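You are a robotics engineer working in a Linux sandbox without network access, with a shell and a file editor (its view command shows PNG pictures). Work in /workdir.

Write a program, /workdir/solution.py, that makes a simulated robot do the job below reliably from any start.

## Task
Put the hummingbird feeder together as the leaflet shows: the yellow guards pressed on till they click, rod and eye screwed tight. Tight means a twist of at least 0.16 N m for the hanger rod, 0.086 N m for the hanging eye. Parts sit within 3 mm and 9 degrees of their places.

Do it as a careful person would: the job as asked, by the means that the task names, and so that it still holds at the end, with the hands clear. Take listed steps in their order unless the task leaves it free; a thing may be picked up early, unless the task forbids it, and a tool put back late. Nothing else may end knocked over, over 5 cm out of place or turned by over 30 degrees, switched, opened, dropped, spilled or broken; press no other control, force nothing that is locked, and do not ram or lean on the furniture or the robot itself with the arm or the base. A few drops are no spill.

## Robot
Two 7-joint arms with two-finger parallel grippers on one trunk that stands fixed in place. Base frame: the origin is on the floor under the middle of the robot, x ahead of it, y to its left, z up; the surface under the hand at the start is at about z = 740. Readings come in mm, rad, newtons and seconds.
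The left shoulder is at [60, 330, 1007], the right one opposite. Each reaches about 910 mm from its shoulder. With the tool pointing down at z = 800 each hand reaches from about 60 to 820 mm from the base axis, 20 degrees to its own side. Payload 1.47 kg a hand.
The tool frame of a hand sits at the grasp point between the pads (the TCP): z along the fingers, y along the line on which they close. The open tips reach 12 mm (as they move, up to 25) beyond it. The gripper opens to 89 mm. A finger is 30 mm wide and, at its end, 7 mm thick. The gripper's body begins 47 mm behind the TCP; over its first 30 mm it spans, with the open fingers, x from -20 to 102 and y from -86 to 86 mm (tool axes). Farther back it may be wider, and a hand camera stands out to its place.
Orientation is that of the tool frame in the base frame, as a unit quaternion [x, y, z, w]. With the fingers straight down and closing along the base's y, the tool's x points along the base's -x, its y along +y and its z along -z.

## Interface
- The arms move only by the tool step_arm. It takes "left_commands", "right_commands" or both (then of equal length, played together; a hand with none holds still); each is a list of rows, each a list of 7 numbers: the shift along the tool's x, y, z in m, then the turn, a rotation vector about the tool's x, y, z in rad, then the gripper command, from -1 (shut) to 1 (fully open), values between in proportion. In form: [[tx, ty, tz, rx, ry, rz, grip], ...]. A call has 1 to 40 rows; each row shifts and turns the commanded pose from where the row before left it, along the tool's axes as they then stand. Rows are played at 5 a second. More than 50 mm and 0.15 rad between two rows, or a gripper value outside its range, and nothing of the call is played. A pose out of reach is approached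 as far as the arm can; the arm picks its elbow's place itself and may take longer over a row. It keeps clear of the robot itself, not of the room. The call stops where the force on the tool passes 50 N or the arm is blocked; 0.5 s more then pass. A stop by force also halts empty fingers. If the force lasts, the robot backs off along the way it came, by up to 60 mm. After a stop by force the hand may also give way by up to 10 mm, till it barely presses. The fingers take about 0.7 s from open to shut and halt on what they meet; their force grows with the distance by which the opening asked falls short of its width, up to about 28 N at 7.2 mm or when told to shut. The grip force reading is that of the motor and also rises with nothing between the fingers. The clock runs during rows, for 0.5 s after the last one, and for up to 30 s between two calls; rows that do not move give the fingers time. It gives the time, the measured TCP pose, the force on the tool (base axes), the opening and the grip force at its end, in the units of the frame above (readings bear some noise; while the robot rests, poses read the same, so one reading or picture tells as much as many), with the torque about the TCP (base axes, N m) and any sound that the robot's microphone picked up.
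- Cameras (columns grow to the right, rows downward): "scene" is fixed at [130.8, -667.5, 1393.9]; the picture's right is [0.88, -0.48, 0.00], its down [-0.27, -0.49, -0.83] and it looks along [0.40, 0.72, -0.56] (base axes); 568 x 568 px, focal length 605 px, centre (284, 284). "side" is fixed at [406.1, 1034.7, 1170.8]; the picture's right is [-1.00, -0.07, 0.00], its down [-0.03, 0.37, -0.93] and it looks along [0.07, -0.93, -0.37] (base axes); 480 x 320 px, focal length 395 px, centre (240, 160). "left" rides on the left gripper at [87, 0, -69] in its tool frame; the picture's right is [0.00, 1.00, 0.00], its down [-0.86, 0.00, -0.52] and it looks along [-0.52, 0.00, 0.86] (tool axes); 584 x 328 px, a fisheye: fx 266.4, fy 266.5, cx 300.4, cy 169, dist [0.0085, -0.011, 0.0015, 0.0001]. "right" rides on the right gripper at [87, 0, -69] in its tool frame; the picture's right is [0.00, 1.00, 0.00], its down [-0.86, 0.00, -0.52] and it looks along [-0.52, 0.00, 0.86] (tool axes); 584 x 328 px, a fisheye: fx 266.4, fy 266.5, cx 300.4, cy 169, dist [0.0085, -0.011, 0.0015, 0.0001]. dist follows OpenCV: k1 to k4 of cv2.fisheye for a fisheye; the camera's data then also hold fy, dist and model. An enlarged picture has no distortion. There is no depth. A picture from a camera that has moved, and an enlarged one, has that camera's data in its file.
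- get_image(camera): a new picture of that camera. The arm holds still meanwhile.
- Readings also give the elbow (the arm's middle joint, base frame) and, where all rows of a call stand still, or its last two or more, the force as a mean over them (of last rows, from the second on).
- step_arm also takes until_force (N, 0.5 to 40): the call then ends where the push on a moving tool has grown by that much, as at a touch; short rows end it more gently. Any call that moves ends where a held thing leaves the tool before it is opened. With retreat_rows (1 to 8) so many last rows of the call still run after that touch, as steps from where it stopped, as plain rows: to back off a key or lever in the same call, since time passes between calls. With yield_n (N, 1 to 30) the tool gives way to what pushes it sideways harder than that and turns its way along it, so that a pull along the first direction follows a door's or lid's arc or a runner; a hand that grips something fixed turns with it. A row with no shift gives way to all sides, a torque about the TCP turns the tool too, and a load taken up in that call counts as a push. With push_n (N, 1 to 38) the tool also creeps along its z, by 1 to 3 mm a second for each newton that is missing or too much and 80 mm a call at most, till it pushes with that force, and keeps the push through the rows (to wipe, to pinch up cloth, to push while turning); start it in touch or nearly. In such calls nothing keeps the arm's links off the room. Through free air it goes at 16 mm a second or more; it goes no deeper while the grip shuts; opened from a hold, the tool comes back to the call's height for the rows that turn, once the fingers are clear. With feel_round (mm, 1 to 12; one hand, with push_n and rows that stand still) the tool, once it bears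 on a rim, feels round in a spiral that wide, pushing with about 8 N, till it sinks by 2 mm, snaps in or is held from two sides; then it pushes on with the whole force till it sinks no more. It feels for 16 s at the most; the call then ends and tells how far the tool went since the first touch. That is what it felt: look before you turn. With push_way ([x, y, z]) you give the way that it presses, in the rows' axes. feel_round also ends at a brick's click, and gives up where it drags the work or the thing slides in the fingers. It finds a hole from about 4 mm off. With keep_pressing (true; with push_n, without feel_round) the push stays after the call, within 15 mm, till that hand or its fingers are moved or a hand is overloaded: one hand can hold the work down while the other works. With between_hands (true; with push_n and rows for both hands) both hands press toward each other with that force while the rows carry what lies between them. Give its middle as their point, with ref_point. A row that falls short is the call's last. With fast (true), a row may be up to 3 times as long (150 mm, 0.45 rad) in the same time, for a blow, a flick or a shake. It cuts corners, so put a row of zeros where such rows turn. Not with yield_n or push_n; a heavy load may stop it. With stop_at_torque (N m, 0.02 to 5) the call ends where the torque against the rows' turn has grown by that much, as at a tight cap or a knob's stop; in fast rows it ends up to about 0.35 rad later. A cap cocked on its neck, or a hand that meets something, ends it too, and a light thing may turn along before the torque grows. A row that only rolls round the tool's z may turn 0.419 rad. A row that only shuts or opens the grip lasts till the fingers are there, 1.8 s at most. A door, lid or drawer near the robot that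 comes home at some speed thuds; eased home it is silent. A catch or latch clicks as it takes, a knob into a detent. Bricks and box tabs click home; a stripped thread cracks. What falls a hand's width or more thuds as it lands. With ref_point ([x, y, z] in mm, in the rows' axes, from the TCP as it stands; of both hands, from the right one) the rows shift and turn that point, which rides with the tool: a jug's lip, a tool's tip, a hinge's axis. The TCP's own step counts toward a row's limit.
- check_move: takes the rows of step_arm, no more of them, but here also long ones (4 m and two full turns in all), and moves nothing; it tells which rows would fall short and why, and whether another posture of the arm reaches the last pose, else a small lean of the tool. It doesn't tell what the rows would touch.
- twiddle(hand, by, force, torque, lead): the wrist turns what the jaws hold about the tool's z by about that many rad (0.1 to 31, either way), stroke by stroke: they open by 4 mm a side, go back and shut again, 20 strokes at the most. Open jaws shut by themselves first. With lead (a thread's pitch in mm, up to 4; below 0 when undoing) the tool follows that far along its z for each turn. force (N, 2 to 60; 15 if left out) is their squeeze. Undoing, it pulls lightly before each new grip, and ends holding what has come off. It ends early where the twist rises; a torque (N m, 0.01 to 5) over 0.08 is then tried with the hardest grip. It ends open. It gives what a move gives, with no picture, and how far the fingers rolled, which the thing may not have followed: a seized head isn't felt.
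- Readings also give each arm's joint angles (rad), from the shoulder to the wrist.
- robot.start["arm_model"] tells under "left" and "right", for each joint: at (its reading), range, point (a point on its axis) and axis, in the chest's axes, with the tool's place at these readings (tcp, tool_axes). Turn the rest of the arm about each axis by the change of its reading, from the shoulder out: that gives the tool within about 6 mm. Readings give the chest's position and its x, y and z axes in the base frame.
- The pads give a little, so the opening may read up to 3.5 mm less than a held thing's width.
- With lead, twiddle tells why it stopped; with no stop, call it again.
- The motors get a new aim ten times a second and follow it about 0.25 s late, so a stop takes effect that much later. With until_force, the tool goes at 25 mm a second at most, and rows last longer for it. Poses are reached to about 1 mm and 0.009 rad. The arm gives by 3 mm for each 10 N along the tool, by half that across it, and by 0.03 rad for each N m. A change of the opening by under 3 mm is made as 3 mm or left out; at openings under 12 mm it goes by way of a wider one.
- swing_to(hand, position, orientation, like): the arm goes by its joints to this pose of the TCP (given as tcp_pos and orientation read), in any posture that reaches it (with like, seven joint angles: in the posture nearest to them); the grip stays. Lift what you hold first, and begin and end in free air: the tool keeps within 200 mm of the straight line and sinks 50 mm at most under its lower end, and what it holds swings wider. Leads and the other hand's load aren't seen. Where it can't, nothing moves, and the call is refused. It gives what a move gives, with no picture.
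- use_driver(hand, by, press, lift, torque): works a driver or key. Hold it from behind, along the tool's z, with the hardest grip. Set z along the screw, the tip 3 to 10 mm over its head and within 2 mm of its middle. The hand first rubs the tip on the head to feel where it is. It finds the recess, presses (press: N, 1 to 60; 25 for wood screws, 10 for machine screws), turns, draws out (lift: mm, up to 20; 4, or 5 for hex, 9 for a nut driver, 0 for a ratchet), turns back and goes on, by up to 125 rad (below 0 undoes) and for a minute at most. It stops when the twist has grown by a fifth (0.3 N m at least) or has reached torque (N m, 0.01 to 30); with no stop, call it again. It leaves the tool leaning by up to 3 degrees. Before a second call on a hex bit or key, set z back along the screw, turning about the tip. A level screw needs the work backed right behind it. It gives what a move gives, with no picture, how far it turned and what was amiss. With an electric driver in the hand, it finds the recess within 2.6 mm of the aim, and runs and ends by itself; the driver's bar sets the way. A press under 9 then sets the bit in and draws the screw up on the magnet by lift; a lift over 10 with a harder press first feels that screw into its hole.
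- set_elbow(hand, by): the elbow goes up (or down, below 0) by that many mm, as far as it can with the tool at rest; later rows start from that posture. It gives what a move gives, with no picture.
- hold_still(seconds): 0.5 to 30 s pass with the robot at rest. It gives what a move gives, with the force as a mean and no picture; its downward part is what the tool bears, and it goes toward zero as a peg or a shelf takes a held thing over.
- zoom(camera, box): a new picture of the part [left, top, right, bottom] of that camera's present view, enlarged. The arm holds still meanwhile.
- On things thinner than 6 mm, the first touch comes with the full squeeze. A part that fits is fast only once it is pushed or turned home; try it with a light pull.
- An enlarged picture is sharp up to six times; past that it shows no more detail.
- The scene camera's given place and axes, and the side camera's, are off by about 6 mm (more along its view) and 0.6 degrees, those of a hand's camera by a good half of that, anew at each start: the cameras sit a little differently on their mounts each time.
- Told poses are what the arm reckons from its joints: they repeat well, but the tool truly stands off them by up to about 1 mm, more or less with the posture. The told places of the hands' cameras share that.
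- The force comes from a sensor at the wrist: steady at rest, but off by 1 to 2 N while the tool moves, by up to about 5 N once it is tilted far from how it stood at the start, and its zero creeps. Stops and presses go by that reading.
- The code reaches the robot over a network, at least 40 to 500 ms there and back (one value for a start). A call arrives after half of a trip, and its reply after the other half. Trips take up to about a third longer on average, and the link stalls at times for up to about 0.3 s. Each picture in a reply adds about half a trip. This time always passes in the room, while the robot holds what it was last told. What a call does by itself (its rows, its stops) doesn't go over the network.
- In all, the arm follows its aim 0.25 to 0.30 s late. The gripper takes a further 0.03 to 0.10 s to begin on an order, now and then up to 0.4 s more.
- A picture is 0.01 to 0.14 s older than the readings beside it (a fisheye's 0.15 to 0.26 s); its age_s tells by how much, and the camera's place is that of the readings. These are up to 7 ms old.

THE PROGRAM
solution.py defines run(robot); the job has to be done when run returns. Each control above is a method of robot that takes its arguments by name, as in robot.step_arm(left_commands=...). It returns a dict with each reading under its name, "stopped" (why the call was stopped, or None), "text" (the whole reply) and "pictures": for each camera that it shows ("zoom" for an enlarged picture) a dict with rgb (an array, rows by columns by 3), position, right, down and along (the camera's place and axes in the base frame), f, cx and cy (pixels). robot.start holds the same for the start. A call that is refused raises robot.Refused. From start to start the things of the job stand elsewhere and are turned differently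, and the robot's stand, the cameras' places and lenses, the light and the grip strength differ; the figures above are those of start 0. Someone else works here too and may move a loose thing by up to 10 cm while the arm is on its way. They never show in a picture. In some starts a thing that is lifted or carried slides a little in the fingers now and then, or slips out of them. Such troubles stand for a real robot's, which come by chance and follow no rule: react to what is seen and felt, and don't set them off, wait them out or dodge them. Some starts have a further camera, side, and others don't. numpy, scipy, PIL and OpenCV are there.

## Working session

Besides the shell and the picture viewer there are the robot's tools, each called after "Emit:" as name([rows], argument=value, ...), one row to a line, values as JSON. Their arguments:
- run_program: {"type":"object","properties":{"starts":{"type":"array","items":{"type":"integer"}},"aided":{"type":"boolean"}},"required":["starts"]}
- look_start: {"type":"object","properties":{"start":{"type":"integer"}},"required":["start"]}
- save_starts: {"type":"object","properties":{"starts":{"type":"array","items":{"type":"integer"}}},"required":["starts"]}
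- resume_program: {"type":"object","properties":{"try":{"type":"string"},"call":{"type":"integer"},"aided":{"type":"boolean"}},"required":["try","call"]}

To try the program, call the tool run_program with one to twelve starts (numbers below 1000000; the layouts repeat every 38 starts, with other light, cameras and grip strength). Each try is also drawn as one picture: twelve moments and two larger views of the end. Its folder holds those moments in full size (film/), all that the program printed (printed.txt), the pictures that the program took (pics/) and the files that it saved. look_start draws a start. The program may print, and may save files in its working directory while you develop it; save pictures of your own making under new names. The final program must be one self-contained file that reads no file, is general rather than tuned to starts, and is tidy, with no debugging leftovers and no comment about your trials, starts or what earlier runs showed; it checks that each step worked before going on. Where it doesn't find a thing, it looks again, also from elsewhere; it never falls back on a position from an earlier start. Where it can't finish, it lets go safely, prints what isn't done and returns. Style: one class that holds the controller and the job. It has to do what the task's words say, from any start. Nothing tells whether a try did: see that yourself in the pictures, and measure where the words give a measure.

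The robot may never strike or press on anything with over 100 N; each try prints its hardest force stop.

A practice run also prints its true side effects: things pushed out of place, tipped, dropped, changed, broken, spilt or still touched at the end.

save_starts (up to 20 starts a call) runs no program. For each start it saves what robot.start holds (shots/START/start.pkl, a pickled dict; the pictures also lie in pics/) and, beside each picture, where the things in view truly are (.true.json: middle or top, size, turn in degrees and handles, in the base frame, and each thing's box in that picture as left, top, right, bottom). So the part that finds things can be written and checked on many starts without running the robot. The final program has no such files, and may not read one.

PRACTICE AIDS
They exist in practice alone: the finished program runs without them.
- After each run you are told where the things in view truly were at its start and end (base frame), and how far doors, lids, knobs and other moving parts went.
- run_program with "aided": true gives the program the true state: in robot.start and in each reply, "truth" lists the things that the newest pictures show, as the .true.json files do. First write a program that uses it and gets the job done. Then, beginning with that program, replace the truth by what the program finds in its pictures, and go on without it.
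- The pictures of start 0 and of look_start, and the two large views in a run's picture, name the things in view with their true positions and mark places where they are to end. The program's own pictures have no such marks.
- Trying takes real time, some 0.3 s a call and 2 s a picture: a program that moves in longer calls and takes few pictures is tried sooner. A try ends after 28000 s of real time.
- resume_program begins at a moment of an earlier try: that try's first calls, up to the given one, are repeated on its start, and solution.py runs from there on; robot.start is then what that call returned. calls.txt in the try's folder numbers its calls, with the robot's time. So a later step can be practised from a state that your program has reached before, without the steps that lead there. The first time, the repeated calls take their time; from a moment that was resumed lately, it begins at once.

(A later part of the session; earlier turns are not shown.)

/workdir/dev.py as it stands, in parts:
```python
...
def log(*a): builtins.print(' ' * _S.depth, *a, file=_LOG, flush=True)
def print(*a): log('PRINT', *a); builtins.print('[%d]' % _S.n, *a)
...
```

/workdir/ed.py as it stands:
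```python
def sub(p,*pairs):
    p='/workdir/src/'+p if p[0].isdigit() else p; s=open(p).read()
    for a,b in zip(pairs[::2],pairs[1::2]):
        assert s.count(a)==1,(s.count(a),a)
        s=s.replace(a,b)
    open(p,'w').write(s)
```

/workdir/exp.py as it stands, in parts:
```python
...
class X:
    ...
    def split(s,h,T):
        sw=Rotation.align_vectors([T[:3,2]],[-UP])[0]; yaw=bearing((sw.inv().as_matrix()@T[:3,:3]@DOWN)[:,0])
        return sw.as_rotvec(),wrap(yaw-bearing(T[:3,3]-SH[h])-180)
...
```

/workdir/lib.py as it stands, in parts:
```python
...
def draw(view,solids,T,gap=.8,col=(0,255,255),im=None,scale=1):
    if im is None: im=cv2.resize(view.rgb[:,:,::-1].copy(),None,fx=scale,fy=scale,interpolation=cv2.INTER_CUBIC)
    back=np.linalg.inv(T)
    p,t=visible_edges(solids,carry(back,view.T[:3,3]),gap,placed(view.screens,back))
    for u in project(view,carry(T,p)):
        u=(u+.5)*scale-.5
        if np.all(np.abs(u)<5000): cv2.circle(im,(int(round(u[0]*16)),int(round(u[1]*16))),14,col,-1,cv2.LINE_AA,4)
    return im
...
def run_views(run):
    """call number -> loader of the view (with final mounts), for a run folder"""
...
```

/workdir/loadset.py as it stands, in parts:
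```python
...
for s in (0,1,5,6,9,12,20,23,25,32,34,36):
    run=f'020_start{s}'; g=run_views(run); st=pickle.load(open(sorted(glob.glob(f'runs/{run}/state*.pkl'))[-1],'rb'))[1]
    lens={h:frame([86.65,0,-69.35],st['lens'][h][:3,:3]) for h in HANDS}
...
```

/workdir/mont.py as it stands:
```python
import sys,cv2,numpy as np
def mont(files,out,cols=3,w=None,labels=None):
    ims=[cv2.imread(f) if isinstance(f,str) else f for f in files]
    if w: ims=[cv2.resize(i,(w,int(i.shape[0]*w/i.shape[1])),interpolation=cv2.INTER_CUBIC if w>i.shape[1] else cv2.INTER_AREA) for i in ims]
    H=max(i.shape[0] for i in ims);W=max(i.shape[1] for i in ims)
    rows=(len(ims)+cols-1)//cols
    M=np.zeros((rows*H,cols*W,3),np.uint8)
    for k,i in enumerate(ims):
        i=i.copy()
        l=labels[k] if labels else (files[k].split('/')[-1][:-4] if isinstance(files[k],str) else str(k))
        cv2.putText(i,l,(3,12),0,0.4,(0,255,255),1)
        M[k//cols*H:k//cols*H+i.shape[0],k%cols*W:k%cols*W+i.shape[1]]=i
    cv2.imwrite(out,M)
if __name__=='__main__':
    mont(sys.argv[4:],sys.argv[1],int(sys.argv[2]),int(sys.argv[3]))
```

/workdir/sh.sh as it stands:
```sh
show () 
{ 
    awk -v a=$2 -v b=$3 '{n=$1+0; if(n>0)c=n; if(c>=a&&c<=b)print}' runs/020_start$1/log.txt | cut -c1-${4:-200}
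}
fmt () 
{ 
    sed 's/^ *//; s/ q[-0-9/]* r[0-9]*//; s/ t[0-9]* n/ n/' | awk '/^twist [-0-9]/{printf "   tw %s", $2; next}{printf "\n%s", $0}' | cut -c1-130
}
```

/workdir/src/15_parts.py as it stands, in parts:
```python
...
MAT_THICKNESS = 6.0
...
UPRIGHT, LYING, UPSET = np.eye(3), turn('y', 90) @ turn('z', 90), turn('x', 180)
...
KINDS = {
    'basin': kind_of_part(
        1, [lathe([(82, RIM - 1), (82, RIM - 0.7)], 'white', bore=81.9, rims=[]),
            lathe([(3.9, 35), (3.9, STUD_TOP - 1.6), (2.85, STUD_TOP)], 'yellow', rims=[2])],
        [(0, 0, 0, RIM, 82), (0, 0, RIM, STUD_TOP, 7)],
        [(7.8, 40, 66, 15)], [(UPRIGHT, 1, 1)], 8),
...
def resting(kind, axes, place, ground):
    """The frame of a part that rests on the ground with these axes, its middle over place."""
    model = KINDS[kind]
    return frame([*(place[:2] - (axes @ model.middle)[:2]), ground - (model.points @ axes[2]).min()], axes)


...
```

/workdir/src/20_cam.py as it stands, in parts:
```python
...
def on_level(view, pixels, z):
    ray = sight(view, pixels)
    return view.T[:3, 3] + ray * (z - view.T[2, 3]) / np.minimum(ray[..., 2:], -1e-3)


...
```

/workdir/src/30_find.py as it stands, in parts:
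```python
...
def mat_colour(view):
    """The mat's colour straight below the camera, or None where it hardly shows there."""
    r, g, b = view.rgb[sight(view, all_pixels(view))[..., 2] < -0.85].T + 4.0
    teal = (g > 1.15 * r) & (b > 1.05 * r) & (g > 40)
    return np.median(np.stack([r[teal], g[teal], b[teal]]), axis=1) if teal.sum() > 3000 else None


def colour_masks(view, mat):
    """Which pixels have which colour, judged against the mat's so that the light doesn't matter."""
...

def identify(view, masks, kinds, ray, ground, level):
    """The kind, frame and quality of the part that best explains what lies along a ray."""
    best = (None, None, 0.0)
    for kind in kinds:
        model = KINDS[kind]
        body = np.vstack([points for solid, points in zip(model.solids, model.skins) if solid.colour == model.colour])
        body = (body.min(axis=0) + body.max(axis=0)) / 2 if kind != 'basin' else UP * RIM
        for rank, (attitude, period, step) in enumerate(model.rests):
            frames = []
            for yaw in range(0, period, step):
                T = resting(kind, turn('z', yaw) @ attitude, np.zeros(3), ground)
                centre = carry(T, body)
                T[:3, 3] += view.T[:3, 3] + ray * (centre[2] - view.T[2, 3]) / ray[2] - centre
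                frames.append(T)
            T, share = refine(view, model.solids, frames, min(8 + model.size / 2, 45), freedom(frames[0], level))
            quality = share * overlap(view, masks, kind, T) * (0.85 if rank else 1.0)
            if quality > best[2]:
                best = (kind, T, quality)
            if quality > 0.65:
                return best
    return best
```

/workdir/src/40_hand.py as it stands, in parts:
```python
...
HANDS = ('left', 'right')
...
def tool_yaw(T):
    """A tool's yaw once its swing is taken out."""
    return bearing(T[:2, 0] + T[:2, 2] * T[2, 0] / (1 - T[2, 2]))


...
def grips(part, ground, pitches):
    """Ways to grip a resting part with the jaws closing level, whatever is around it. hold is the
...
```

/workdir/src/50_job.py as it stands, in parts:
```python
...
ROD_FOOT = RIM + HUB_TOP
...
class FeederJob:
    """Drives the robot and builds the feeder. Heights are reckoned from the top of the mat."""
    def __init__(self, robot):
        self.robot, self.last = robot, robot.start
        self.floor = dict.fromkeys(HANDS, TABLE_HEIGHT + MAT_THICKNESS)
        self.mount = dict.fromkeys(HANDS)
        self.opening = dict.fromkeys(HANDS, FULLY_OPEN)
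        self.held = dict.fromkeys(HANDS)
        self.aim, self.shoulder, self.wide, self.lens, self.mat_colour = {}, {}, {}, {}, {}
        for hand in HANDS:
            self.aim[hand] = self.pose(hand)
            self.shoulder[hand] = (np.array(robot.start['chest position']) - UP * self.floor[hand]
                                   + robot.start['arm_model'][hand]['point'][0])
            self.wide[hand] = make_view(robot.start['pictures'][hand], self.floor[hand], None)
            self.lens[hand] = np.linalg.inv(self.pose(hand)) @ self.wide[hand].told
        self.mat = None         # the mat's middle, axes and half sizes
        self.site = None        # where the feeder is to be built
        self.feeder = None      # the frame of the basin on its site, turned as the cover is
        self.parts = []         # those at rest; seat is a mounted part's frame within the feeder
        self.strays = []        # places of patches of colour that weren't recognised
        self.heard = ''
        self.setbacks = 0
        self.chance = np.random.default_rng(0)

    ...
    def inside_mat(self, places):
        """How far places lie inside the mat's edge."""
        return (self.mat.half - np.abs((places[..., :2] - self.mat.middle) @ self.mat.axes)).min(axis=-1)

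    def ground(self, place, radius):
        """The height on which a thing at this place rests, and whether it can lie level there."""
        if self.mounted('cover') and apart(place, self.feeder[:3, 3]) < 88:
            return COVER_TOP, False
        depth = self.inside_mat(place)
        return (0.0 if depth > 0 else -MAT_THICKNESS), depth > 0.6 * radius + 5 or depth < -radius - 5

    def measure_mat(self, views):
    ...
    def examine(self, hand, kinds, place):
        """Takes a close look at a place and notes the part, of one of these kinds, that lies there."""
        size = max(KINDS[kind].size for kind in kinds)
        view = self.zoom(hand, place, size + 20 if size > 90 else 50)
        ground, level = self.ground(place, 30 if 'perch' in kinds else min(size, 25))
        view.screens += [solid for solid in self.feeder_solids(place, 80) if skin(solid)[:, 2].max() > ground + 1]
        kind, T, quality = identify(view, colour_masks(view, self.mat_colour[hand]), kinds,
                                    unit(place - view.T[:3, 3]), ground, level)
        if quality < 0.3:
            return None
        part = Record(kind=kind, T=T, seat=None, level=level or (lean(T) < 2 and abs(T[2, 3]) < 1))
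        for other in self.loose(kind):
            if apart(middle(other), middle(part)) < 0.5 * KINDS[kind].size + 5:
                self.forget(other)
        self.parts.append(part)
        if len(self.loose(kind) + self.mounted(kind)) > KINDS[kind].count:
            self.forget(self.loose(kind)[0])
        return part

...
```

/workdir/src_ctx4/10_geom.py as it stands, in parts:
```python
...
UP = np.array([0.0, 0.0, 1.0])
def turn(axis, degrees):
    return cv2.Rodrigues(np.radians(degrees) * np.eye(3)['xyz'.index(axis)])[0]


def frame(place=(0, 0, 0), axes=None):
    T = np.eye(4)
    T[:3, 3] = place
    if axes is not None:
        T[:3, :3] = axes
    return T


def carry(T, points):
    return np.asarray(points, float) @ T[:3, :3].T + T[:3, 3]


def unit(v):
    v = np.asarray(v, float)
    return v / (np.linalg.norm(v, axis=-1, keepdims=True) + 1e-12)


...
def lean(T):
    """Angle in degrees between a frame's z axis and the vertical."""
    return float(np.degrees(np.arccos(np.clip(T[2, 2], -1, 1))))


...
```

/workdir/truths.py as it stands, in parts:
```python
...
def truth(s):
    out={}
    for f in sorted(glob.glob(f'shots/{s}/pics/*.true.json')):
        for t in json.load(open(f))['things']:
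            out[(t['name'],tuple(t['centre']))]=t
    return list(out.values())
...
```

```bash
cd /workdir && . ./sh.sh; show 23 585 641 250 | grep -E "^ *([0-9]+ (R|swing)|>)" | sed -E "s/ r[0-9]+ F.*//; s/ e \[[^]]*\]//; s/ t[0-9]+ / /; s/  +/ /g" | cut -c1-120; for s in 0 1 5 6 9 12 20 23 25 32 34 36; do echo -n "$s: "; grep -E "^ *[0-9]+ [LR] t" runs/020_start$s/log.txt | sed -E 's/^ *([0-9]+) ([LR]).* q(-?[0-9]+)\/(-?[0-9]+)\/.*/\1 \2 \3 \4/' | awk '{m=($3<0?-$3:$3); n=($4<0?-$4:$4); if(n>m)m=n; if(m>100&&!f[$2]){printf "%s%s(", $2,$1; f[$2]=1; mx=m} if(f[$2]&&m>mx)mx=m; if(m<=100&&f[$2]){printf "max %d) ",mx; f[$2]=0}} END{print ""}'; done
```

```text
 > shift perch@[533. 481. -6.]
 > pick plan(left perch cost 5.3 yaw 9 pitch 0 h0 -> [563. 363. 29.] yaw 50 pitch 0)
 > scan left
 > set_down plan(left perch cost 5.3 yaw 8 pitch -1 h0 -> [563. 363. 29.] yaw 50 pitch 0)
 > pick plan(left perch cost 5.1 yaw 50 pitch 0 h0 -> [470. -18. 67.] yaw -136 pitch -0)
 > scan left
 > put_on left .
 > check_seat left perch@[475. -15. 40.]
 > pick plan(right rod cost 2.7 yaw 15 pitch 0 h0 -> [532. 40. 179.] yaw 148 pitch 0)
 621 swing left [0.403, -0.585, -0.607, 2.388, -0.335, 1.271, -0.021] None
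 622 R n1 [ 379.7 -440.4 249.5] y0 q48/-50/15
 623 R n9 [ 560.5 -284.2 193. ] y15 q118/-104/10
 > scan right
 627 R n4 [ 561. -284.6 159.2] y15 q121/-108/12
 628 R n8 {'until_force': 5.0} [ 560.7 -285.1 122.9] y15 q124/-112/15
 629 R n1 [ 560.8 -285.1 123. ] y15 q124/-112/14
 631 R n3 [ 560.6 -285.1 143.6] y15 q122/-109/13
 > put_on right .
 632 R n23 [544.3 32. 203.8] y148 q170/-102/-83
 635 R n2 [531.7 39.1 203.5] y148 q169/-101/-82
 636 R n4 [531.1 39. 194.1] y148 q169/-102/-81
 637 R n2 [531.2 39. 194.1] y148 q169/-102/-81
 638 R n2 [531.5 40.5 194.6] y148 q169/-102/-81
 639 R n6 {'until_force': 4.0} [531.3 39.1 186.7] y148 q169/-102/-81
 640 R n2 [531.4 39.4 186.7] y148 q169/-102/-81
 641 R n30 {'stop_at_torque': 0.06} [532.1 40.6 185.9] y-87 q175/-118/147
0: L160(max 142) 
1: R196(max 154) R406(max 125) R779(max 145) 
5: R128(max 132) 
6: 
9: R447(max 130) R724(max 166) 
12: 
20: L652(max 142) 
23: R354(max 147) R623(max 176) 
25: R771(max 105) 
32: L1(max 138) L294(max 160) L1052(max 142) 
34: L135(max 170) R487(max 130) 
36: R306(max 174) 
```

```bash
cd /workdir && cat > /tmp/t.py <<'E'
import re
for s in (0,1,5,6,9,12,20,23,25,32,34,36):
    last={}; 
    for l in open(f'runs/020_start{s}/log.txt'):
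        m=re.match(r' *(\d+) swing (\w+) \[(.*?)\]',l)
        if m:
            q=[float(x)*57.3 for x in m[3].split(',')]; last[m[2][0].upper()]=(m[1],'swing',round(q[0]),round(q[2]))
        m=re.match(r' *(\d+) ([LR]) t\d+ n\d+ .*?\[([-0-9. ]+)\] e .*? y(\S+) q(-?\d+)/(-?\d+)',l)
        if m:
            cur=(m[1],[round(float(x)) for x in m[3].split()]+['y'+m[4]],int(m[5]),int(m[6])); h=m[2]
            c=lambda r:max(abs(r[2]),abs(r[3]))
            if h in last and c(cur)>100>=c(last[h]): print(s,h,last[h],'->',cur)
            last[h]=cur
E
python3 /tmp/t.py; grep -h " swing " runs/020_start*/log.txt | awk '{print $3,$4,$5,$6,$7}' | head -12; grep -c " swing " runs/020_start*/log.txt | tr '\n' ' '
```

```text
0 L ('158', [555, 1, 135, 'y-30'], 76, -57) -> ('160', [380, 440, 249, 'y0'], 115, -142)
1 R ('194', [543, -173, 126, 'y-27'], 97, -74) -> ('196', [380, -440, 250, 'y0'], 130, -154)
1 R ('405', [679, -448, 43, 'y-102'], 6, -32) -> ('406', [564, -62, 42, 'y28'], 102, -65)
1 R ('778', [381, -440, 251, 'y0'], 50, -51) -> ('779', [580, -359, 102, 'y-2'], 144, -125)
5 R ('126', [502, 48, 259, 'y86'], -24, 76) -> ('128', [380, -441, 249, 'y0'], -132, 129)
9 R ('444', [487, -65, 138, 'y45'], -30, 69) -> ('447', [379, -441, 249, 'y0'], -130, 128)
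9 R ('723', [380, -441, 249, 'y0'], 47, -50) -> ('724', [680, -318, 97, 'y-60'], 148, -133)
20 L ('650', [622, 420, 232, 'y0'], 67, -77) -> ('652', [523, 230, 233, 'y0'], 125, -114)
23 R ('353', [537, -194, 30, 'y-30'], 96, -58) -> ('354', [537, -194, 126, 'y-30'], 111, -80)
23 R ('622', [380, -440, 250, 'y0'], 48, -50) -> ('623', [560, -284, 193, 'y15'], 118, -104)
25 R ('770', [384, -413, 54, 'y44'], 46, -97) -> ('771', [384, -413, 28, 'y44'], 52, -105)
32 L ('293', [379, 440, 250, 'y0'], 42, -48) -> ('294', [552, 79, 99, 'y-105'], 156, -118)
32 L ('1049', [480, 8, 137, 'y-179'], -21, 70) -> ('1052', [380, 440, 249, 'y0'], -142, 135)
34 L ('134', [379, 440, 249, 'y0'], 37, -44) -> ('135', [472, -62, 99, 'y-149'], 167, -110)
34 R ('484', [546, -18, 138, 'y42'], -13, 58) -> ('487', [381, -440, 251, 'y0'], -130, 129)
36 R ('305', [380, -440, 250, 'y0'], 45, -49) -> ('306', [568, -135, 97, 'y110'], 145, -111)
left [0.4, -0.585, -0.602, 2.391,
left [0.398, -0.586, -0.602, 2.391,
right [0.401, -0.583, -0.607, 2.388,
right [0.4, -0.585, -0.602, 2.389,
right [0.396, -0.585, -0.6, 2.391,
right [0.398, -0.581, -0.602, 2.386,
left [0.396, -0.585, -0.602, 2.389,
left [0.396, -0.583, -0.602, 2.389,
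right [0.401, -0.583, -0.604, 2.389,
left [0.403, -0.585, -0.607, 2.388,
right [0.401, -0.583, -0.606, 2.388,
left [0.396, -0.585, -0.602, 2.389,
runs/020_start0/log.txt:1 runs/020_start1/log.txt:5 runs/020_start12/log.txt:1 runs/020_start20/log.txt:1 runs/020_start23/log.txt:3 runs/020_start25/log.txt:1 runs/020_start32/log.txt:4 runs/020_start34/log.txt:4 runs/020_start36/log.txt:2 runs/020_start5/log.txt:2 runs/020_start6/log.txt:1 runs/020_start9/log.txt:3 
```

```bash
cd /workdir && cat > /tmp/t.py <<'E'
from lib import *
np.set_printoptions(precision=1,suppress=True,linewidth=200)
out=[]
for s in range(38):
    S=pickle.load(open(f'shots/{s}/start.pkl','rb'))
    for h in HANDS:
        p=S['pictures'][h]; Rc=Rotation.from_matrix(np.array([p['right'],p['down'],p['along']]).T); R=Rotation.from_quat(S[h+'_orientation'])
        out.append(R.inv()*Rc)
m=Rotation.concatenate(out).mean()
E=np.array([(m.inv()*o).as_rotvec()*1000 for o in out]); print(np.median(np.abs(E),0)*1.48); print(E[:16].T)
rod=Record(kind='rod',T=frame([500,0,ROD_FOOT]),seat=1,level=True)
for g in grips(rod,ROD_FOOT,[-30]):
    T=rod.T@g.hold
    if g.handle==1 and abs(tool_yaw(T))<1: print(T[:3,3],round(g.cost,2),g.pinch)
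E
PYTHONPATH=$PYTHONPATH:/workdir python3 /tmp/t.py; . ./sh.sh; show 1 682 690 200 | sed 's/ q\([-0-9/]*\) r[0-9]*//'; ls runs/020_start20/ | grep -E "f0(079|113|133|296)"; grep -E "^ *(79|113|133|296) ident" runs/020_start20/log.txt | cut -c1-200
```

```text
[0.9 1.  0.9]
[[-0.3 -0.9 -0.1  0.7 -0.4 -1.7 -0.6 -0.3 -1.1 -0.6  1.3  1.1  0.7 -0.4  0.2 -0.6]
 [ 0.1  0.6 -0.2  1.5 -0.  -0.8  0.3 -0.2 -0.6  0.1 -1.  -1.2  1.   1.2 -0.8 -1.7]
 [-1.  -0.5 -0.9 -1.7  1.6  0.6 -1.6 -2.  -1.6 -0.9  0.2 -0.2  0.4 -0.5  0.9 -0.9]]
[508.5   0.   85.9] 4.43 [ 0.   0.  13.3]
[510.5   0.   85.9] 4.45 [ 0.   0.  13.8]
[506.5   0.   85.9] 4.78 [ 0.   0.  12.8]
[512.5   0.   85.9] 4.91 [ 0.   0.  14.3]
[504.5   0.   85.9] 5.14 [ 0.  0. 12.]
[514.5   0.   85.9] 5.45 [ 0.  0. 15.]
[516.5   0.   85.9] 5.95 [ 0.   0.  15.5]
[518.5   0.   85.9] 6.47 [ 0.  0. 16.]
[520.5   0.   85.9] 7.14 [ 0.   0.  16.8]
[522.5   0.   85.9] 7.77 [ 0.   0.  17.3]
  682 L t1048 n1  [379.5 440.2 249.8] e [-0.5  0.2 -0.2] y0 F [ 0.4 -0.5 -0.1] Mz 0.01 w 35.6 
  683 L t1053 n23  [495.6 123.2 154.4] e [-0.6  0.8 -1.5] y118 F [ 0.7 -0.4 -0.5] Mz -0.01 w 35.6 
  684 L t1054 n3  [495.7 123.1 154.6] e [-0.5  0.7 -1.3] y118 F [ 0.5 -0.4 -0.4] Mz -0.02 w 35.6 
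  685 L t1056 n4  [496.3 121.9 155.7] e [ 0.1 -0.5 -0.2] y118 F [ 0.3 -0.6 -0.4] Mz -0.02 w 35.6 
  686 fit feeder [500.83 114.97   0.  ] d [ 0.6   0.12 -0.  ] yaw 11.4 (+0.0) lean 0.0 share 0.66 basin [499.0, 117.0] y-124.0 t0 z[ 0. 68.] | cover [499.0, 117.0] y-78.0 t0 z[36. 60.] | rod [499.0, 1
  687 L t1058 n4  [497.4 122.2 125.3] e [ 0.6 -0.3 -0.6] y118 F [ 0.5 -0.3 -0.6] Mz -0.02 w 35.6 
  688 L t1060 n8 {'until_force': 5.0} [497.  122.2  88.6] e [ 0.2 -0.3  2.7] y118 F [-0.4  0.4  0.2] Mz -0.02 w 35.6 stopped in row 8 (left hand): the force on the tool changed by as mu
 PRINT Setback: the fingers met something on the way to the rod.
 > recover
  > let_go
   689 L t1061 n1  [497.  122.2  88.7] e [ 0.2 -0.3  0.1] y118 F [ 0.2 -0.3 -0.2] Mz -0.01 w 47.6 
   690 L t1063 n4  [496.9 122.7 128.1] e [ 0.1  0.2 -0.5] y118 F [ 0.2 -0.5 -0.4] Mz 0.0 w 47.6 
f0079_id_flower.jpg
f0113_id_flower.jpg
f0133_id_flower.jpg
f0296_id_flower.jpg
   79 identify ['flower'] False -> flower [ 640.19 -514.61   -6.03] yaw 14 lean 1 q 0.15 flower [641.0, -513.0] y158.0 t19 z[-8. 16.]
   113 identify ['flower'] False -> flower [ 640.01 -513.85   -5.9 ] yaw 10 lean 0 q 0.14 flower [641.0, -513.0] y158.0 t19 z[-8. 16.]
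   133 identify ['flower'] False -> flower [ 639.74 -513.66    3.16] yaw 11 lean 179 q 0.24 flower [641.0, -513.0] y158.0 t19 z[-8. 16.]
   296 identify ['flower'] False -> flower [ 639.69 -515.13   -5.81] yaw 10 lean 1 q 0.24 flower [641.0, -513.0] y158.0 t19 z[-8. 16.]
```

```bash
cd /workdir && grep -hE "identify.* False ->" runs/020_start*/log.txt | cut -c1-150 | awk '{$1=$1};1' | head -60; d=runs/020_start20; python3 mont.py v/a.png 4 400 $d/f0079_id_flower.jpg $d/f0113_id_flower.jpg $d/f0133_id_flower.jpg $d/f0296_id_flower.jpg
```

```text
28 identify ['perch', 'eye'] False -> perch [458.16 511.92 -0. ] yaw 21 lean 3 q 0.70 perch [467.0, 519.0] y20.0 t0 z[ 0. 15.]
90 identify ['perch', 'eye'] False -> perch [456.23 514.82 1.68] yaw 21 lean 3 q 0.56 perch [467.0, 519.0] y20.0 t0 z[ 0. 15.]
17 identify ['flower'] False -> flower [ 413.84 -196.81 -0. ] yaw 28 lean 0 q 0.66 flower [411.0, -192.0] y118.0 t0 z[ 0. 10.]
21 identify ['guard'] False -> guard [ 685.48 -426.85 2.47] yaw -12 lean 86 q 0.55 guard [682.0, -431.0] y170.0 t86 z[-9. 14.]
84 identify ['flower'] False -> flower [ 411.78 -192.66 -0.2 ] yaw 27 lean 0 q 0.73 flower [411.0, -192.0] y118.0 t0 z[ 0. 10.]
87 identify ['guard'] False -> guard [ 682.51 -424.58 2.22] yaw -12 lean 86 q 0.53 guard [682.0, -431.0] y170.0 t86 z[-9. 14.]
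108 identify ['flower'] False -> flower [ 803.77 -194.07 -0.01] yaw 8 lean 1 q 0.78 flower [803.0, -192.0] y-142.0 t0 z[ 0. 10.]
21 identify ['perch', 'eye'] False -> eye [ 347.34 -126.63 10.6 ] yaw -0 lean 90 q 0.08
32 identify ['perch', 'eye'] False -> perch [318.35 342.63 -0. ] yaw -0 lean 0 q 0.00
101 identify ['perch', 'eye'] False -> perch [342.29 -16.94 0.46] yaw 24 lean 1 q 0.60 perch [355.0, -11.0] y24.0 t0 z[ 0. 15.]
195 identify ['flower'] False -> flower [ 384.89 -491.74 3.67] yaw -0 lean 179 q 0.01
16 identify ['flower'] False -> flower [ 647.19 -523.55 3.4 ] yaw 14 lean 180 q 0.15 flower [641.0, -513.0] y158.0 t19 z[-8. 16.]
18 identify ['perch', 'eye'] False -> perch [ 664.25 -512.5 -0. ] yaw 177 lean 3 q 0.04 flower [641.0, -513.0] y158.0 t19 z[-8. 16.]
25 identify ['guard'] False -> guard [ 354.48 -233.6 0.11] yaw 0 lean 1 q 0.85 guard [359.0, -232.0] y-131.0 t0 z[ 0. 14.]
79 identify ['flower'] False -> flower [ 640.19 -514.61 -6.03] yaw 14 lean 1 q 0.15 flower [641.0, -513.0] y158.0 t19 z[-8. 16.]
82 identify ['perch', 'eye'] False -> eye [ 638.01 -495.32 0.1 ] yaw 32 lean 0 q 0.04 flower [641.0, -513.0] y158.0 t19 z[-8. 16.]
90 identify ['guard'] False -> guard [ 357.51 -232.43 0.18] yaw -0 lean 1 q 0.88 guard [359.0, -232.0] y-131.0 t0 z[ 0. 14.]
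99 identify ['perch', 'eye'] False -> perch [474.71 353.89 0.43] yaw 87 lean 0 q 0.70 perch [474.0, 368.0] y87.0 t0 z[ 0. 15.]
108 identify ['flower'] False -> flower [ 414.17 -516.1 -0.09] yaw -0 lean 1 q 0.01
109 identify ['perch', 'eye'] False -> perch [ 654.7 -497.24 0.5 ] yaw -178 lean 2 q 0.04 flower [641.0, -513.0] y158.0 t19 z[-8. 16.]
113 identify ['flower'] False -> flower [ 640.01 -513.85 -5.9 ] yaw 10 lean 0 q 0.14 flower [641.0, -513.0] y158.0 t19 z[-8. 16.]
115 identify ['perch', 'eye'] False -> eye [ 633.32 -507.99 10.41] yaw 160 lean 89 q 0.04 flower [641.0, -513.0] y158.0 t19 z[-8. 16.]
123 identify ['perch', 'eye'] False -> eye [535.58 369.9 4.55] yaw -0 lean 85 q 0.00
128 identify ['flower'] False -> flower [ 641.27 -514.36 3.41] yaw 3 lean 179 q 0.18 flower [641.0, -513.0] y158.0 t19 z[-8. 16.]
129 identify ['perch', 'eye'] False -> eye [ 632.73 -508.02 0.49] yaw 58 lean 2 q 0.02 flower [641.0, -513.0] y158.0 t19 z[-8. 16.]
133 identify ['flower'] False -> flower [ 639.74 -513.66 3.16] yaw 11 lean 179 q 0.24 flower [641.0, -513.0] y158.0 t19 z[-8. 16.]
138 identify ['perch', 'eye'] False -> perch [708.58 339.36 -6.16] yaw 90 lean 1 q 0.00
178 identify ['flower'] False -> flower [ 644.19 -504.95 10.48] yaw 164 lean 88 q 0.10 flower [641.0, -513.0] y158.0 t19 z[-8. 16.]
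179 identify ['perch', 'eye'] False -> eye [ 647.04 -485.35 10.45] yaw -0 lean 90 q 0.11 flower [641.0, -513.0] y158.0 t19 z[-8. 16.]
254 identify ['flower'] False -> flower [ 639.67 -513.05 3.38] yaw 13 lean 179 q 0.17 flower [641.0, -513.0] y158.0 t19 z[-8. 16.]
255 identify ['perch', 'eye'] False -> eye [ 628.98 -512.28 10.44] yaw 159 lean 91 q 0.05 flower [641.0, -513.0] y158.0 t19 z[-8. 16.]
269 identify ['flower'] False -> flower [ 413.41 -515.79 0.14] yaw -0 lean 0 q 0.01
270 identify ['perch', 'eye'] False -> perch [ 654.4 -497.03 0.59] yaw -177 lean 3 q 0.04 flower [641.0, -513.0] y158.0 t19 z[-8. 16.]
274 identify ['flower'] False -> flower [ 640.43 -513.69 -6.09] yaw 5 lean 1 q 0.11 flower [641.0, -513.0] y158.0 t19 z[-8. 16.]
276 identify ['perch', 'eye'] False -> eye [ 633.35 -507.3 10.51] yaw 160 lean 90 q 0.04 flower [641.0, -513.0] y158.0 t19 z[-8. 16.]
291 identify ['flower'] False -> flower [ 641.97 -514.72 -5.96] yaw 2 lean 0 q 0.16 flower [641.0, -513.0] y158.0 t19 z[-8. 16.]
296 identify ['flower'] False -> flower [ 639.69 -515.13 -5.81] yaw 10 lean 1 q 0.24 flower [641.0, -513.0] y158.0 t19 z[-8. 16.]
301 identify ['perch', 'eye'] False -> perch [679.11 402.23 -6.09] yaw -90 lean 1 q 0.01
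310 identify ['flower'] False -> flower [ 639.66 -513.19 3.47] yaw 13 lean 179 q 0.17 flower [641.0, -513.0] y158.0 t19 z[-8. 16.]
311 identify ['perch', 'eye'] False -> eye [ 629.63 -512.5 10.47] yaw 161 lean 90 q 0.02 flower [641.0, -513.0] y158.0 t19 z[-8. 16.]
315 identify ['flower'] False -> flower [ 381.3 -521.38 3.12] yaw -0 lean 178 q 0.02
316 identify ['perch', 'eye'] False -> eye [ 635.29 -491.08 0.08] yaw 33 lean 0 q 0.03 flower [641.0, -513.0] y158.0 t19 z[-8. 16.]
329 identify ['flower'] False -> flower [ 639.75 -512.41 3.51] yaw 10 lean 178 q 0.13 flower [641.0, -513.0] y158.0 t19 z[-8. 16.]
331 identify ['perch', 'eye'] False -> eye [ 637.71 -492.88 0.13] yaw 166 lean 1 q 0.03 flower [641.0, -513.0] y158.0 t19 z[-8. 16.]
335 identify ['flower'] False -> flower [ 635. -507.77 11.08] yaw 45 lean 91 q 0.18 flower [641.0, -513.0] y158.0 t19 z[-8. 16.]
336 identify ['perch', 'eye'] False -> eye [ 630.63 -523.14 10.71] yaw -180 lean 90 q 0.03 flower [641.0, -513.0] y158.0 t19 z[-8. 16.]
344 identify ['perch', 'eye'] False -> perch [485.43 376.87 -6.41] yaw -95 lean 3 q 0.03 perch [474.0, 368.0] y87.0 t0 z[ 0. 15.]
349 identify ['perch', 'eye'] False -> perch [634.67 402.46 -6.06] yaw -90 lean 0 q 0.00
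354 identify ['flower'] False -> flower [ 639.58 -514.92 -6.02] yaw 10 lean 1 q 0.25 flower [641.0, -513.0] y158.0 t19 z[-8. 16.]
355 identify ['perch', 'eye'] False -> perch [ 618.86 -498.91 -0.14] yaw -9 lean 2 q 0.01 flower [641.0, -513.0] y158.0 t19 z[-8. 16.]
358 identify ['flower'] False -> flower [ 640.07 -514.56 -5.88] yaw 14 lean 1 q 0.16 flower [641.0, -513.0] y158.0 t19 z[-8. 16.]
359 identify ['perch', 'eye'] False -> eye [ 638.17 -495.16 0.18] yaw 32 lean 1 q 0.05 flower [641.0, -513.0] y158.0 t19 z[-8. 16.]
373 identify ['flower'] False -> flower [ 412.88 -513.69 9.07] yaw -0 lean 178 q 0.01
374 identify ['perch', 'eye'] False -> eye [ 637.61 -493.02 0.29] yaw 60 lean 1 q 0.04 flower [641.0, -513.0] y158.0 t19 z[-8. 16.]
379 identify ['flower'] False -> flower [ 639.7 -513.84 -5.8 ] yaw 8 lean 1 q 0.13 flower [641.0, -513.0] y158.0 t19 z[-8. 16.]
381 identify ['perch', 'eye'] False -> eye [ 632.78 -507.6 10.45] yaw 159 lean 90 q 0.04 flower [641.0, -513.0] y158.0 t19 z[-8. 16.]
394 identify ['flower'] False -> flower [ 634.85 -507.91 11.12] yaw 45 lean 91 q 0.18 flower [641.0, -513.0] y158.0 t19 z[-8. 16.]
399 identify ['flower'] False -> flower [ 639.44 -515.39 -6.04] yaw 10 lean 1 q 0.25 flower [641.0, -513.0] y158.0 t19 z[-8. 16.]
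410 identify ['flower'] False -> flower [ 639.77 -513.19 3.58] yaw 13 lean 179 q 0.15 flower [641.0, -513.0] y158.0 t19 z[-8. 16.]
411 identify ['perch', 'eye'] False -> eye [ 637.85 -495.45 0.21] yaw 32 lean 0 q 0.02 flower [641.0, -513.0] y158.0 t19 z[-8. 16.]
```

View /workdir/v/a.png

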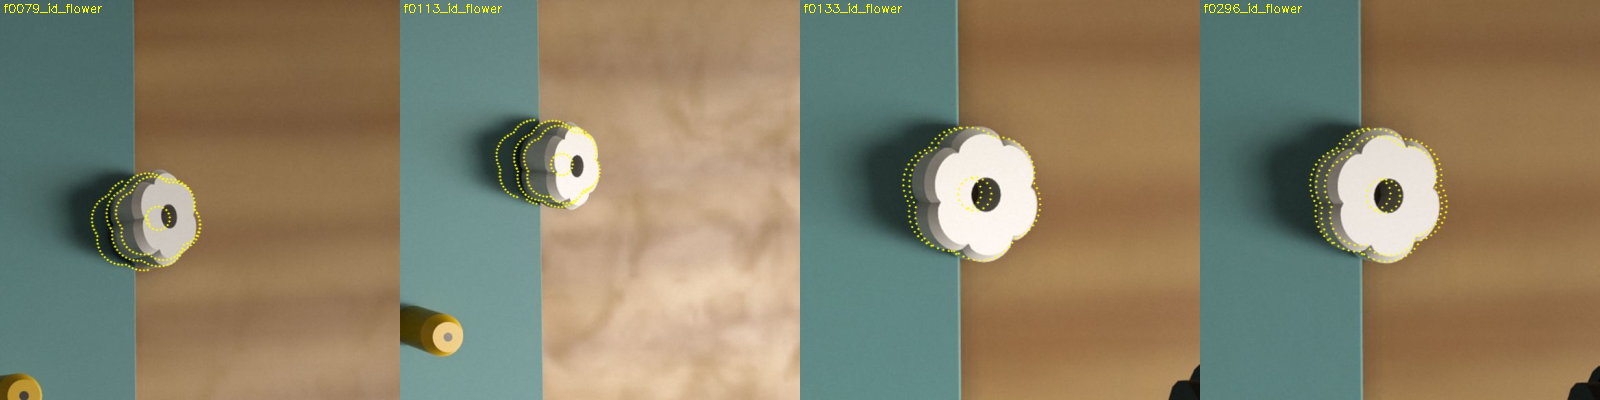

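```bash
cd /workdir && cat truths.py; python3 - <<'E'
from truths import truth
for s in range(38):
    o=[]
    T=truth(s)
    for t in (T.values() if isinstance(T,dict) else T):
        n=t['name']
        if any(k in n for k in ('mat','leaflet','sheet','card','table')): continue
        tl=t.get('tilt',0); z=t['foot_top_z']
        if (3<tl<87 or 95<tl<177 or z[0]<742.5 and tl<80) : o.append(f"{n.split()[-1]} {t['centre'][:2]} t{tl} y{t['yaw']} z{z[0]-746:.0f}..{z[1]-746:.0f}")
    if o: print(s,' | '.join(o))
E
grep -h "   mat " runs/020_start*/log.txt | awk 'NR%2==0' | cut -c1-150
```

```text
import json,glob,pickle
def truth(s):
    out={}
    for f in sorted(glob.glob(f'shots/{s}/pics/*.true.json')):
        for t in json.load(open(f))['things']:
            out[(t['name'],tuple(t['centre']))]=t
    return list(out.values())
if __name__=='__main__':
    for s in range(38):
        T=truth(s)
        st=pickle.load(open(f'shots/{s}/start.pkl','rb'))
        print(s,len(T),list(st['pictures']),st['left_tcp_pos'],st['right_tcp_pos'])
        for n in sorted(set(t['name'] for t in T)):
            print('   ',n,[t['size'] for t in T if t['name']==n][0],[t['foot_top_z'] for t in T if t['name']==n][0],[(int(t['centre'][0]),int(t['centre'][1]),int(t['yaw']),t['tilt']) for t in T if t['name']==n])
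1 guard [682.0, -431.0] t86 y170.0 z-9..14
6 perch [443.0, 524.0] t11 y28.0 z-6..20
9 perch [361.0, 382.0] t10 y9.0 z-8..17
20 flower [641.0, -513.0] t19 y158.0 z-8..16
23 perch [547.0, 479.0] t10 y10.0 z-6..18 | flower [760.0, -419.0] t14 y95.0 z-6..12
25 perch [417.0, 385.0] t9 y-13.0 z-6..16
26 perch [467.0, 384.0] t16 y-92.0 z-6..20
28 moat [701.0, -517.0] t12 y42.0 z-8..30
29 flower [649.0, -462.0] t20 y-34.0 z-8..18
34 perch [467.0, 357.0] t8 y55.0 z-6..17
35 perch [472.0, 430.0] t9 y129.0 z-6..18
36 perch [488.0, 476.0] t9 y146.0 z-6..19
37 perch [454.0, 529.0] t10 y11.0 z-6..18
    mat [ 403.19 -359.03] [827.3  518.47] -0.07700347900390625 missing [] strays []
    mat [ 399.05 -415.06] [824.51 461.07] -0.6760635375976561 missing [] strays []
    mat [ 340.98 -467.93] [770.02 405.83] -0.18152618408203125 missing [] strays []
    mat [ 350.52 -506.13] [776.64 368.31] -0.21080780029296875 missing ['flower'] strays []
    mat [ 451.89 -406.68] [873.71 469.19] 0.09871448576450349 missing [] strays []
    mat [ 295.41 -499.22] [718.89 376.33] -0.0259857177734375 missing ['perch'] strays [array([315.62, 241.28,   6.  ])]
    mat [ 444.23 -397.18] [867.41 478.69] -0.15985107421875 missing [] strays []
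    mat [ 393.18 -535.24] [819.91 341.3 ] 0.034251172095537186 missing [] strays []
    mat [ 388.63 -410.85] [817.72 461.98] -0.4758224487304688 missing [] strays []
    mat [ 402.51 -556.65] [828.89 318.69] -0.06139373779296876 missing [] strays []
    mat [ 352.53 -356.95] [779.03 517.43] 0.10552911460399628 missing [] strays [array([ 745.53, -356.52,    6.  ])]
    mat [ 303.89 -505.91] [729.08 368.26] 0.0435129478573799 missing [] strays []
```

```bash
cd /workdir && cp -r src src_020 && cat > /tmp/e.py <<'E'
from ed import sub
sub('30_find.py',
'''def identify(view, masks, kinds, ray, ground, level):
    """The kind, frame and quality of the part that best explains what lies along a ray."""
''','''def identify(view, masks, kinds, ray, beds, level):
    """The kind, frame and quality of the part that best explains what lies along a ray. beds are the
    (height, tilt) with which it may rest there."""
''',
'''        for rank, (attitude, period, step) in enumerate(model.rests):
''','''        for (rank, (attitude, period, step)), (ground, tilt) in itertools.product(enumerate(model.rests), beds):
''',
'''resting(kind, turn('z', yaw) @ attitude, np.zeros(3), ground)''','''resting(kind, tilt @ turn('z', yaw) @ attitude, np.zeros(3), ground)''')
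sub('50_job.py',
'''        return (0.0 if depth > 0 else -MAT_THICKNESS), depth > 0.6 * radius + 5 or depth < -radius - 5
''','''        return (0.0 if depth > -radius / 2 else -MAT_THICKNESS), depth > 0.6 * radius + 5 or depth < -radius - 5

    def edge_beds(self, place):
        """The (height, tilt) with which a thing at this place may hang over the mat's nearest edge."""
        local = (place[:2] - self.mat.middle) @ self.mat.axes
        side = np.argmin(self.mat.half - np.abs(local))
        edge = np.cross(UP, [*self.mat.axes[:, side] * np.sign(local[side]), 0])
        return [(-MAT_THICKNESS, Rotation.from_rotvec(tilt * edge, degrees=True).as_matrix()) for tilt in (10, 19)]
''',
'''        kind, T, quality = identify(view, colour_masks(view, self.mat_colour[hand]), kinds,
                                    unit(place - view.T[:3, 3]), ground, level)
''','''        beds = [(ground, UPRIGHT)] + ([] if level or ground > 0 else self.edge_beds(place))
        kind, T, quality = identify(view, colour_masks(view, self.mat_colour[hand]), kinds,
                                    unit(place - view.T[:3, 3]), beds, level)
''')
E
PYTHONPATH=$PYTHONPATH:/workdir python3 /tmp/e.py; cat > /tmp/t.py <<'E'
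from lib import *
from multiprocessing import Pool
import time
np.set_printoptions(precision=1,suppress=True,linewidth=200)
jobs=[]
for s in (0,1,6,9,12,20,23,25,34,36):
    k=0
    for l in open(f'runs/020_start{s}/log.txt'):
        m=re.match(r' *(\d+) identify (\[.*?\]) False -> (\w+) \[(.*?)\] yaw (\S+) lean (\S+) q (\S+)(.*)',l)
        if m and int(m[1])>60 and m[3] in m[8] and k<(7 if s==20 else 3): jobs.append((s,int(m[1]),eval(m[2]),m[6],m[7],m[8][:60])); k+=1
def f(j):
    s,n,kinds,l0,q0,tr=j; run=f'020_start{s}'
    st=pickle.load(open(sorted(glob.glob(f'runs/{run}/state*.pkl'))[-1],'rb'))[1]
    v=run_views(run)(n); J=FeederJob.__new__(FeederJob); vars(J).update(st); J.parts=[]
    hand=[h for h in HANDS if np.allclose(v.told@st['mount'][h],v.T)][0]
    place=on_level(v,np.array(v.rgb.shape[1::-1])/2,6); size=max(KINDS[k].size for k in kinds)
    ground,level=J.ground(place,30 if 'perch' in kinds else min(size,25)); t=time.time()
    kind,T,q=identify(v,colour_masks(v,st['mat_colour'][hand]),kinds,unit(place-v.T[:3,3]),[(ground,UPRIGHT)]+J.edge_beds(place),False)
    im=draw(v,KINDS[kind].solids,T); cv2.imwrite(f'/tmp/e_{s}_{n}.jpg',im)
    return f'{s} {n} was l{l0} q{q0} now {kind} {carry(T,KINDS[kind].middle)} l{lean(T):.0f} q{q:.2f} t{time.time()-t:.1f} depth {J.inside_mat(place):.0f} |{tr}'
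print('\n'.join(Pool(8).map(f,jobs)))
E
PYTHONPATH=$PYTHONPATH:/workdir python3 /tmp/t.py
```

```text
0 90 was l3 q0.56 now perch [468.8 519.5   8.5] l3 q0.53 t10.3 depth -11 | perch [467.0, 519.0] y20.0 t0 z[ 0. 15.]
1 84 was l0 q0.73 now flower [ 411.8 -192.7    4.6] l0 q0.72 t0.5 depth 14 | flower [411.0, -192.0] y118.0 t0 z[ 0. 10.]
1 87 was l86 q0.53 now guard [ 681.2 -431.7    2.3] l86 q0.52 t3.3 depth -22 | guard [682.0, -431.0] y170.0 t86 z[-9. 14.]
1 108 was l1 q0.78 now flower [ 803.7 -194.1    4.6] l1 q0.78 t0.5 depth 14 | flower [803.0, -192.0] y-142.0 t0 z[ 0. 10.]
6 92 was l6 q0.46 now perch [443.2 524.5   6.4] l9 q0.62 t13.0 depth -18 | perch [443.0, 524.0] y28.0 t11 z[-6. 20.]
6 94 was l1 q0.37 now perch [362.6 196.4   7.9] l1 q0.37 t12.1 depth 25 | perch [362.0, 196.0] y62.0 t0 z[ 0. 15.]
6 99 was l1 q0.81 now guard [360.7 -37.    7. ] l1 q0.82 t0.4 depth 5 | guard [361.0, -37.0] y53.0 t0 z[ 0. 14.]
9 61 was l5 q0.44 now perch [360.9 380.    4.2] l9 q0.52 t11.8 depth -13 | perch [361.0, 382.0] y9.0 t10 z[-8. 17.]
9 68 was l3 q0.58 now perch [316.2 190.8   8.7] l2 q0.31 t9.7 depth 15 | perch [318.0, 187.0] y-157.0 t0 z[ 0. 15.]
9 129 was l5 q0.43 now perch [360.9 380.    4.2] l9 q0.46 t8.6 depth -13 | perch [361.0, 382.0] y9.0 t10 z[-8. 17.]
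12 101 was l1 q0.60 now perch [354.5 -11.4   7.6] l1 q0.61 t7.4 depth 11 | perch [355.0, -11.0] y24.0 t0 z[ 0. 15.]
20 79 was l1 q0.15 now flower [ 640.7 -516.8   -0.3] l17 q0.40 t5.7 depth -22 | flower [641.0, -513.0] y158.0 t19 z[-8. 16.]
20 90 was l1 q0.88 now guard [ 362.9 -232.2    2.8] l8 q0.18 t1.1 depth 27 | guard [359.0, -232.0] y-131.0 t0 z[ 0. 14.]
20 99 was l0 q0.70 now perch [475.5 367.1   7.7] l0 q0.70 t2.3 depth -1 | perch [474.0, 368.0] y87.0 t0 z[ 0. 15.]
20 113 was l0 q0.14 now flower [ 637.5 -519.6    0.9] l11 q0.16 t5.3 depth -20 | flower [641.0, -513.0] y158.0 t19 z[-8. 16.]
20 128 was l179 q0.18 now flower [ 639.7 -513.9    4.1] l18 q0.57 t2.7 depth -16 | flower [641.0, -513.0] y158.0 t19 z[-8. 16.]
20 133 was l179 q0.24 now flower [ 639.7 -514.7    1.1] l16 q0.63 t2.3 depth -13 | flower [641.0, -513.0] y158.0 t19 z[-8. 16.]
20 178 was l88 q0.10 now flower [ 640.4 -513.6    4.9] l18 q0.56 t2.7 depth -28 | flower [641.0, -513.0] y158.0 t19 z[-8. 16.]
23 76 was l175 q0.21 now flower [ 763.2 -419.7    1.1] l12 q0.67 t0.9 depth -19 | flower [760.0, -419.0] y95.0 t14 z[-6. 12.]
23 80 was l3 q0.60 now perch [477.1  97.4   7.4] l3 q0.59 t8.2 depth 14 | perch [476.0, 98.0] y4.0 t0 z[ 0. 15.]
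23 81 was l0 q0.58 now perch [468.3  37.2   7.6] l0 q0.57 t7.0 depth 13 | perch [467.0, 37.0] y88.0 t0 z[ 0. 15.]
25 88 was l4 q0.40 now perch [418.8 383.8   7.7] l10 q0.65 t2.5 depth -15 | perch [417.0, 385.0] y-13.0 t9 z[-6. 16.]
25 109 was l1 q0.11 now perch [306.7 246.8   7.3] l1 q0.11 t5.3 depth 11 | perch [306.0, 245.0] y-46.0 t0 z[ 0. 15.]
25 353 was l1 q0.10 now perch [307.  247.1   7.4] l1 q0.11 t8.4 depth 13 | perch [306.0, 245.0] y-46.0 t0 z[ 0. 15.]
34 69 was l2 q0.42 now perch [468.6 357.2   6. ] l8 q0.66 t4.5 depth -18 | perch [467.0, 357.0] y55.0 t8 z[-6. 17.]
34 123 was l2 q0.43 now perch [468.6 357.1   6. ] l7 q0.68 t3.8 depth -20 | perch [467.0, 357.0] y55.0 t8 z[-6. 17.]
36 87 was l3 q0.22 now perch [487.5 473.    5.8] l9 q0.54 t6.7 depth -13 | perch [488.0, 476.0] y146.0 t9 z[-6. 19.]
36 91 was l1 q0.30 now perch [487.2 472.7   5.1] l9 q0.67 t2.5 depth -13 | perch [488.0, 476.0] y146.0 t9 z[-6. 19.]
36 93 was l1 q0.62 now perch [410.3 367.2   7.2] l1 q0.58 t4.1 depth 13 | perch [411.0, 370.0] y84.0 t0 z[ 0. 15.]
```

```bash
cd /workdir && cat > /tmp/t2.py <<'E'
from lib import *
for s,n in ((25,109),(25,353),(9,68),(6,94)):
    run=f'020_start{s}'; st=pickle.load(open(sorted(glob.glob(f'runs/{run}/state*.pkl'))[-1],'rb'))[1]
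    v=run_views(run)(n); hand=[h for h in HANDS if np.allclose(v.told@st['mount'][h],v.T)][0]
    m=colour_masks(v,st['mat_colour'][hand]); cv2.imwrite(f'/tmp/m_{s}_{n}.jpg',m['black'].astype(np.uint8)*255)
E
PYTHONPATH=$PYTHONPATH:/workdir python3 /tmp/t2.py; python3 mont.py v/a.png 4 380 /tmp/e_25_109.jpg /tmp/e_25_353.jpg /tmp/e_9_68.jpg /tmp/e_6_94.jpg /tmp/m_25_109.jpg /tmp/m_25_353.jpg /tmp/m_9_68.jpg /tmp/m_6_94.jpg; grep -E "identify.*perch \[30[0-9]" runs/020_start25/log.txt | cut -c1-140
```

```text
   109 identify ['perch', 'eye'] False -> perch [297.41 256.49   0.27] yaw -47 lean 1 q 0.11 perch [306.0, 245.0] y-46.0 t0 z[ 0. 15.]
    353 identify ['perch', 'eye'] False -> perch [297.7  256.75   0.31] yaw -47 lean 1 q 0.10 perch [306.0, 245.0] y-46.0 t0 z[ 0. 15.]
   482 identify ['perch', 'eye'] False -> perch [296.   254.39  -0.16] yaw -47 lean 2 q 0.15 perch [306.0, 245.0] y-46.0 t0 z[ 0. 15.]
   518 identify ['perch', 'eye'] False -> perch [297.42 253.9    1.11] yaw -47 lean 0 q 0.70 perch [306.0, 245.0] y-46.0 t0 z[ 0. 15.]
```

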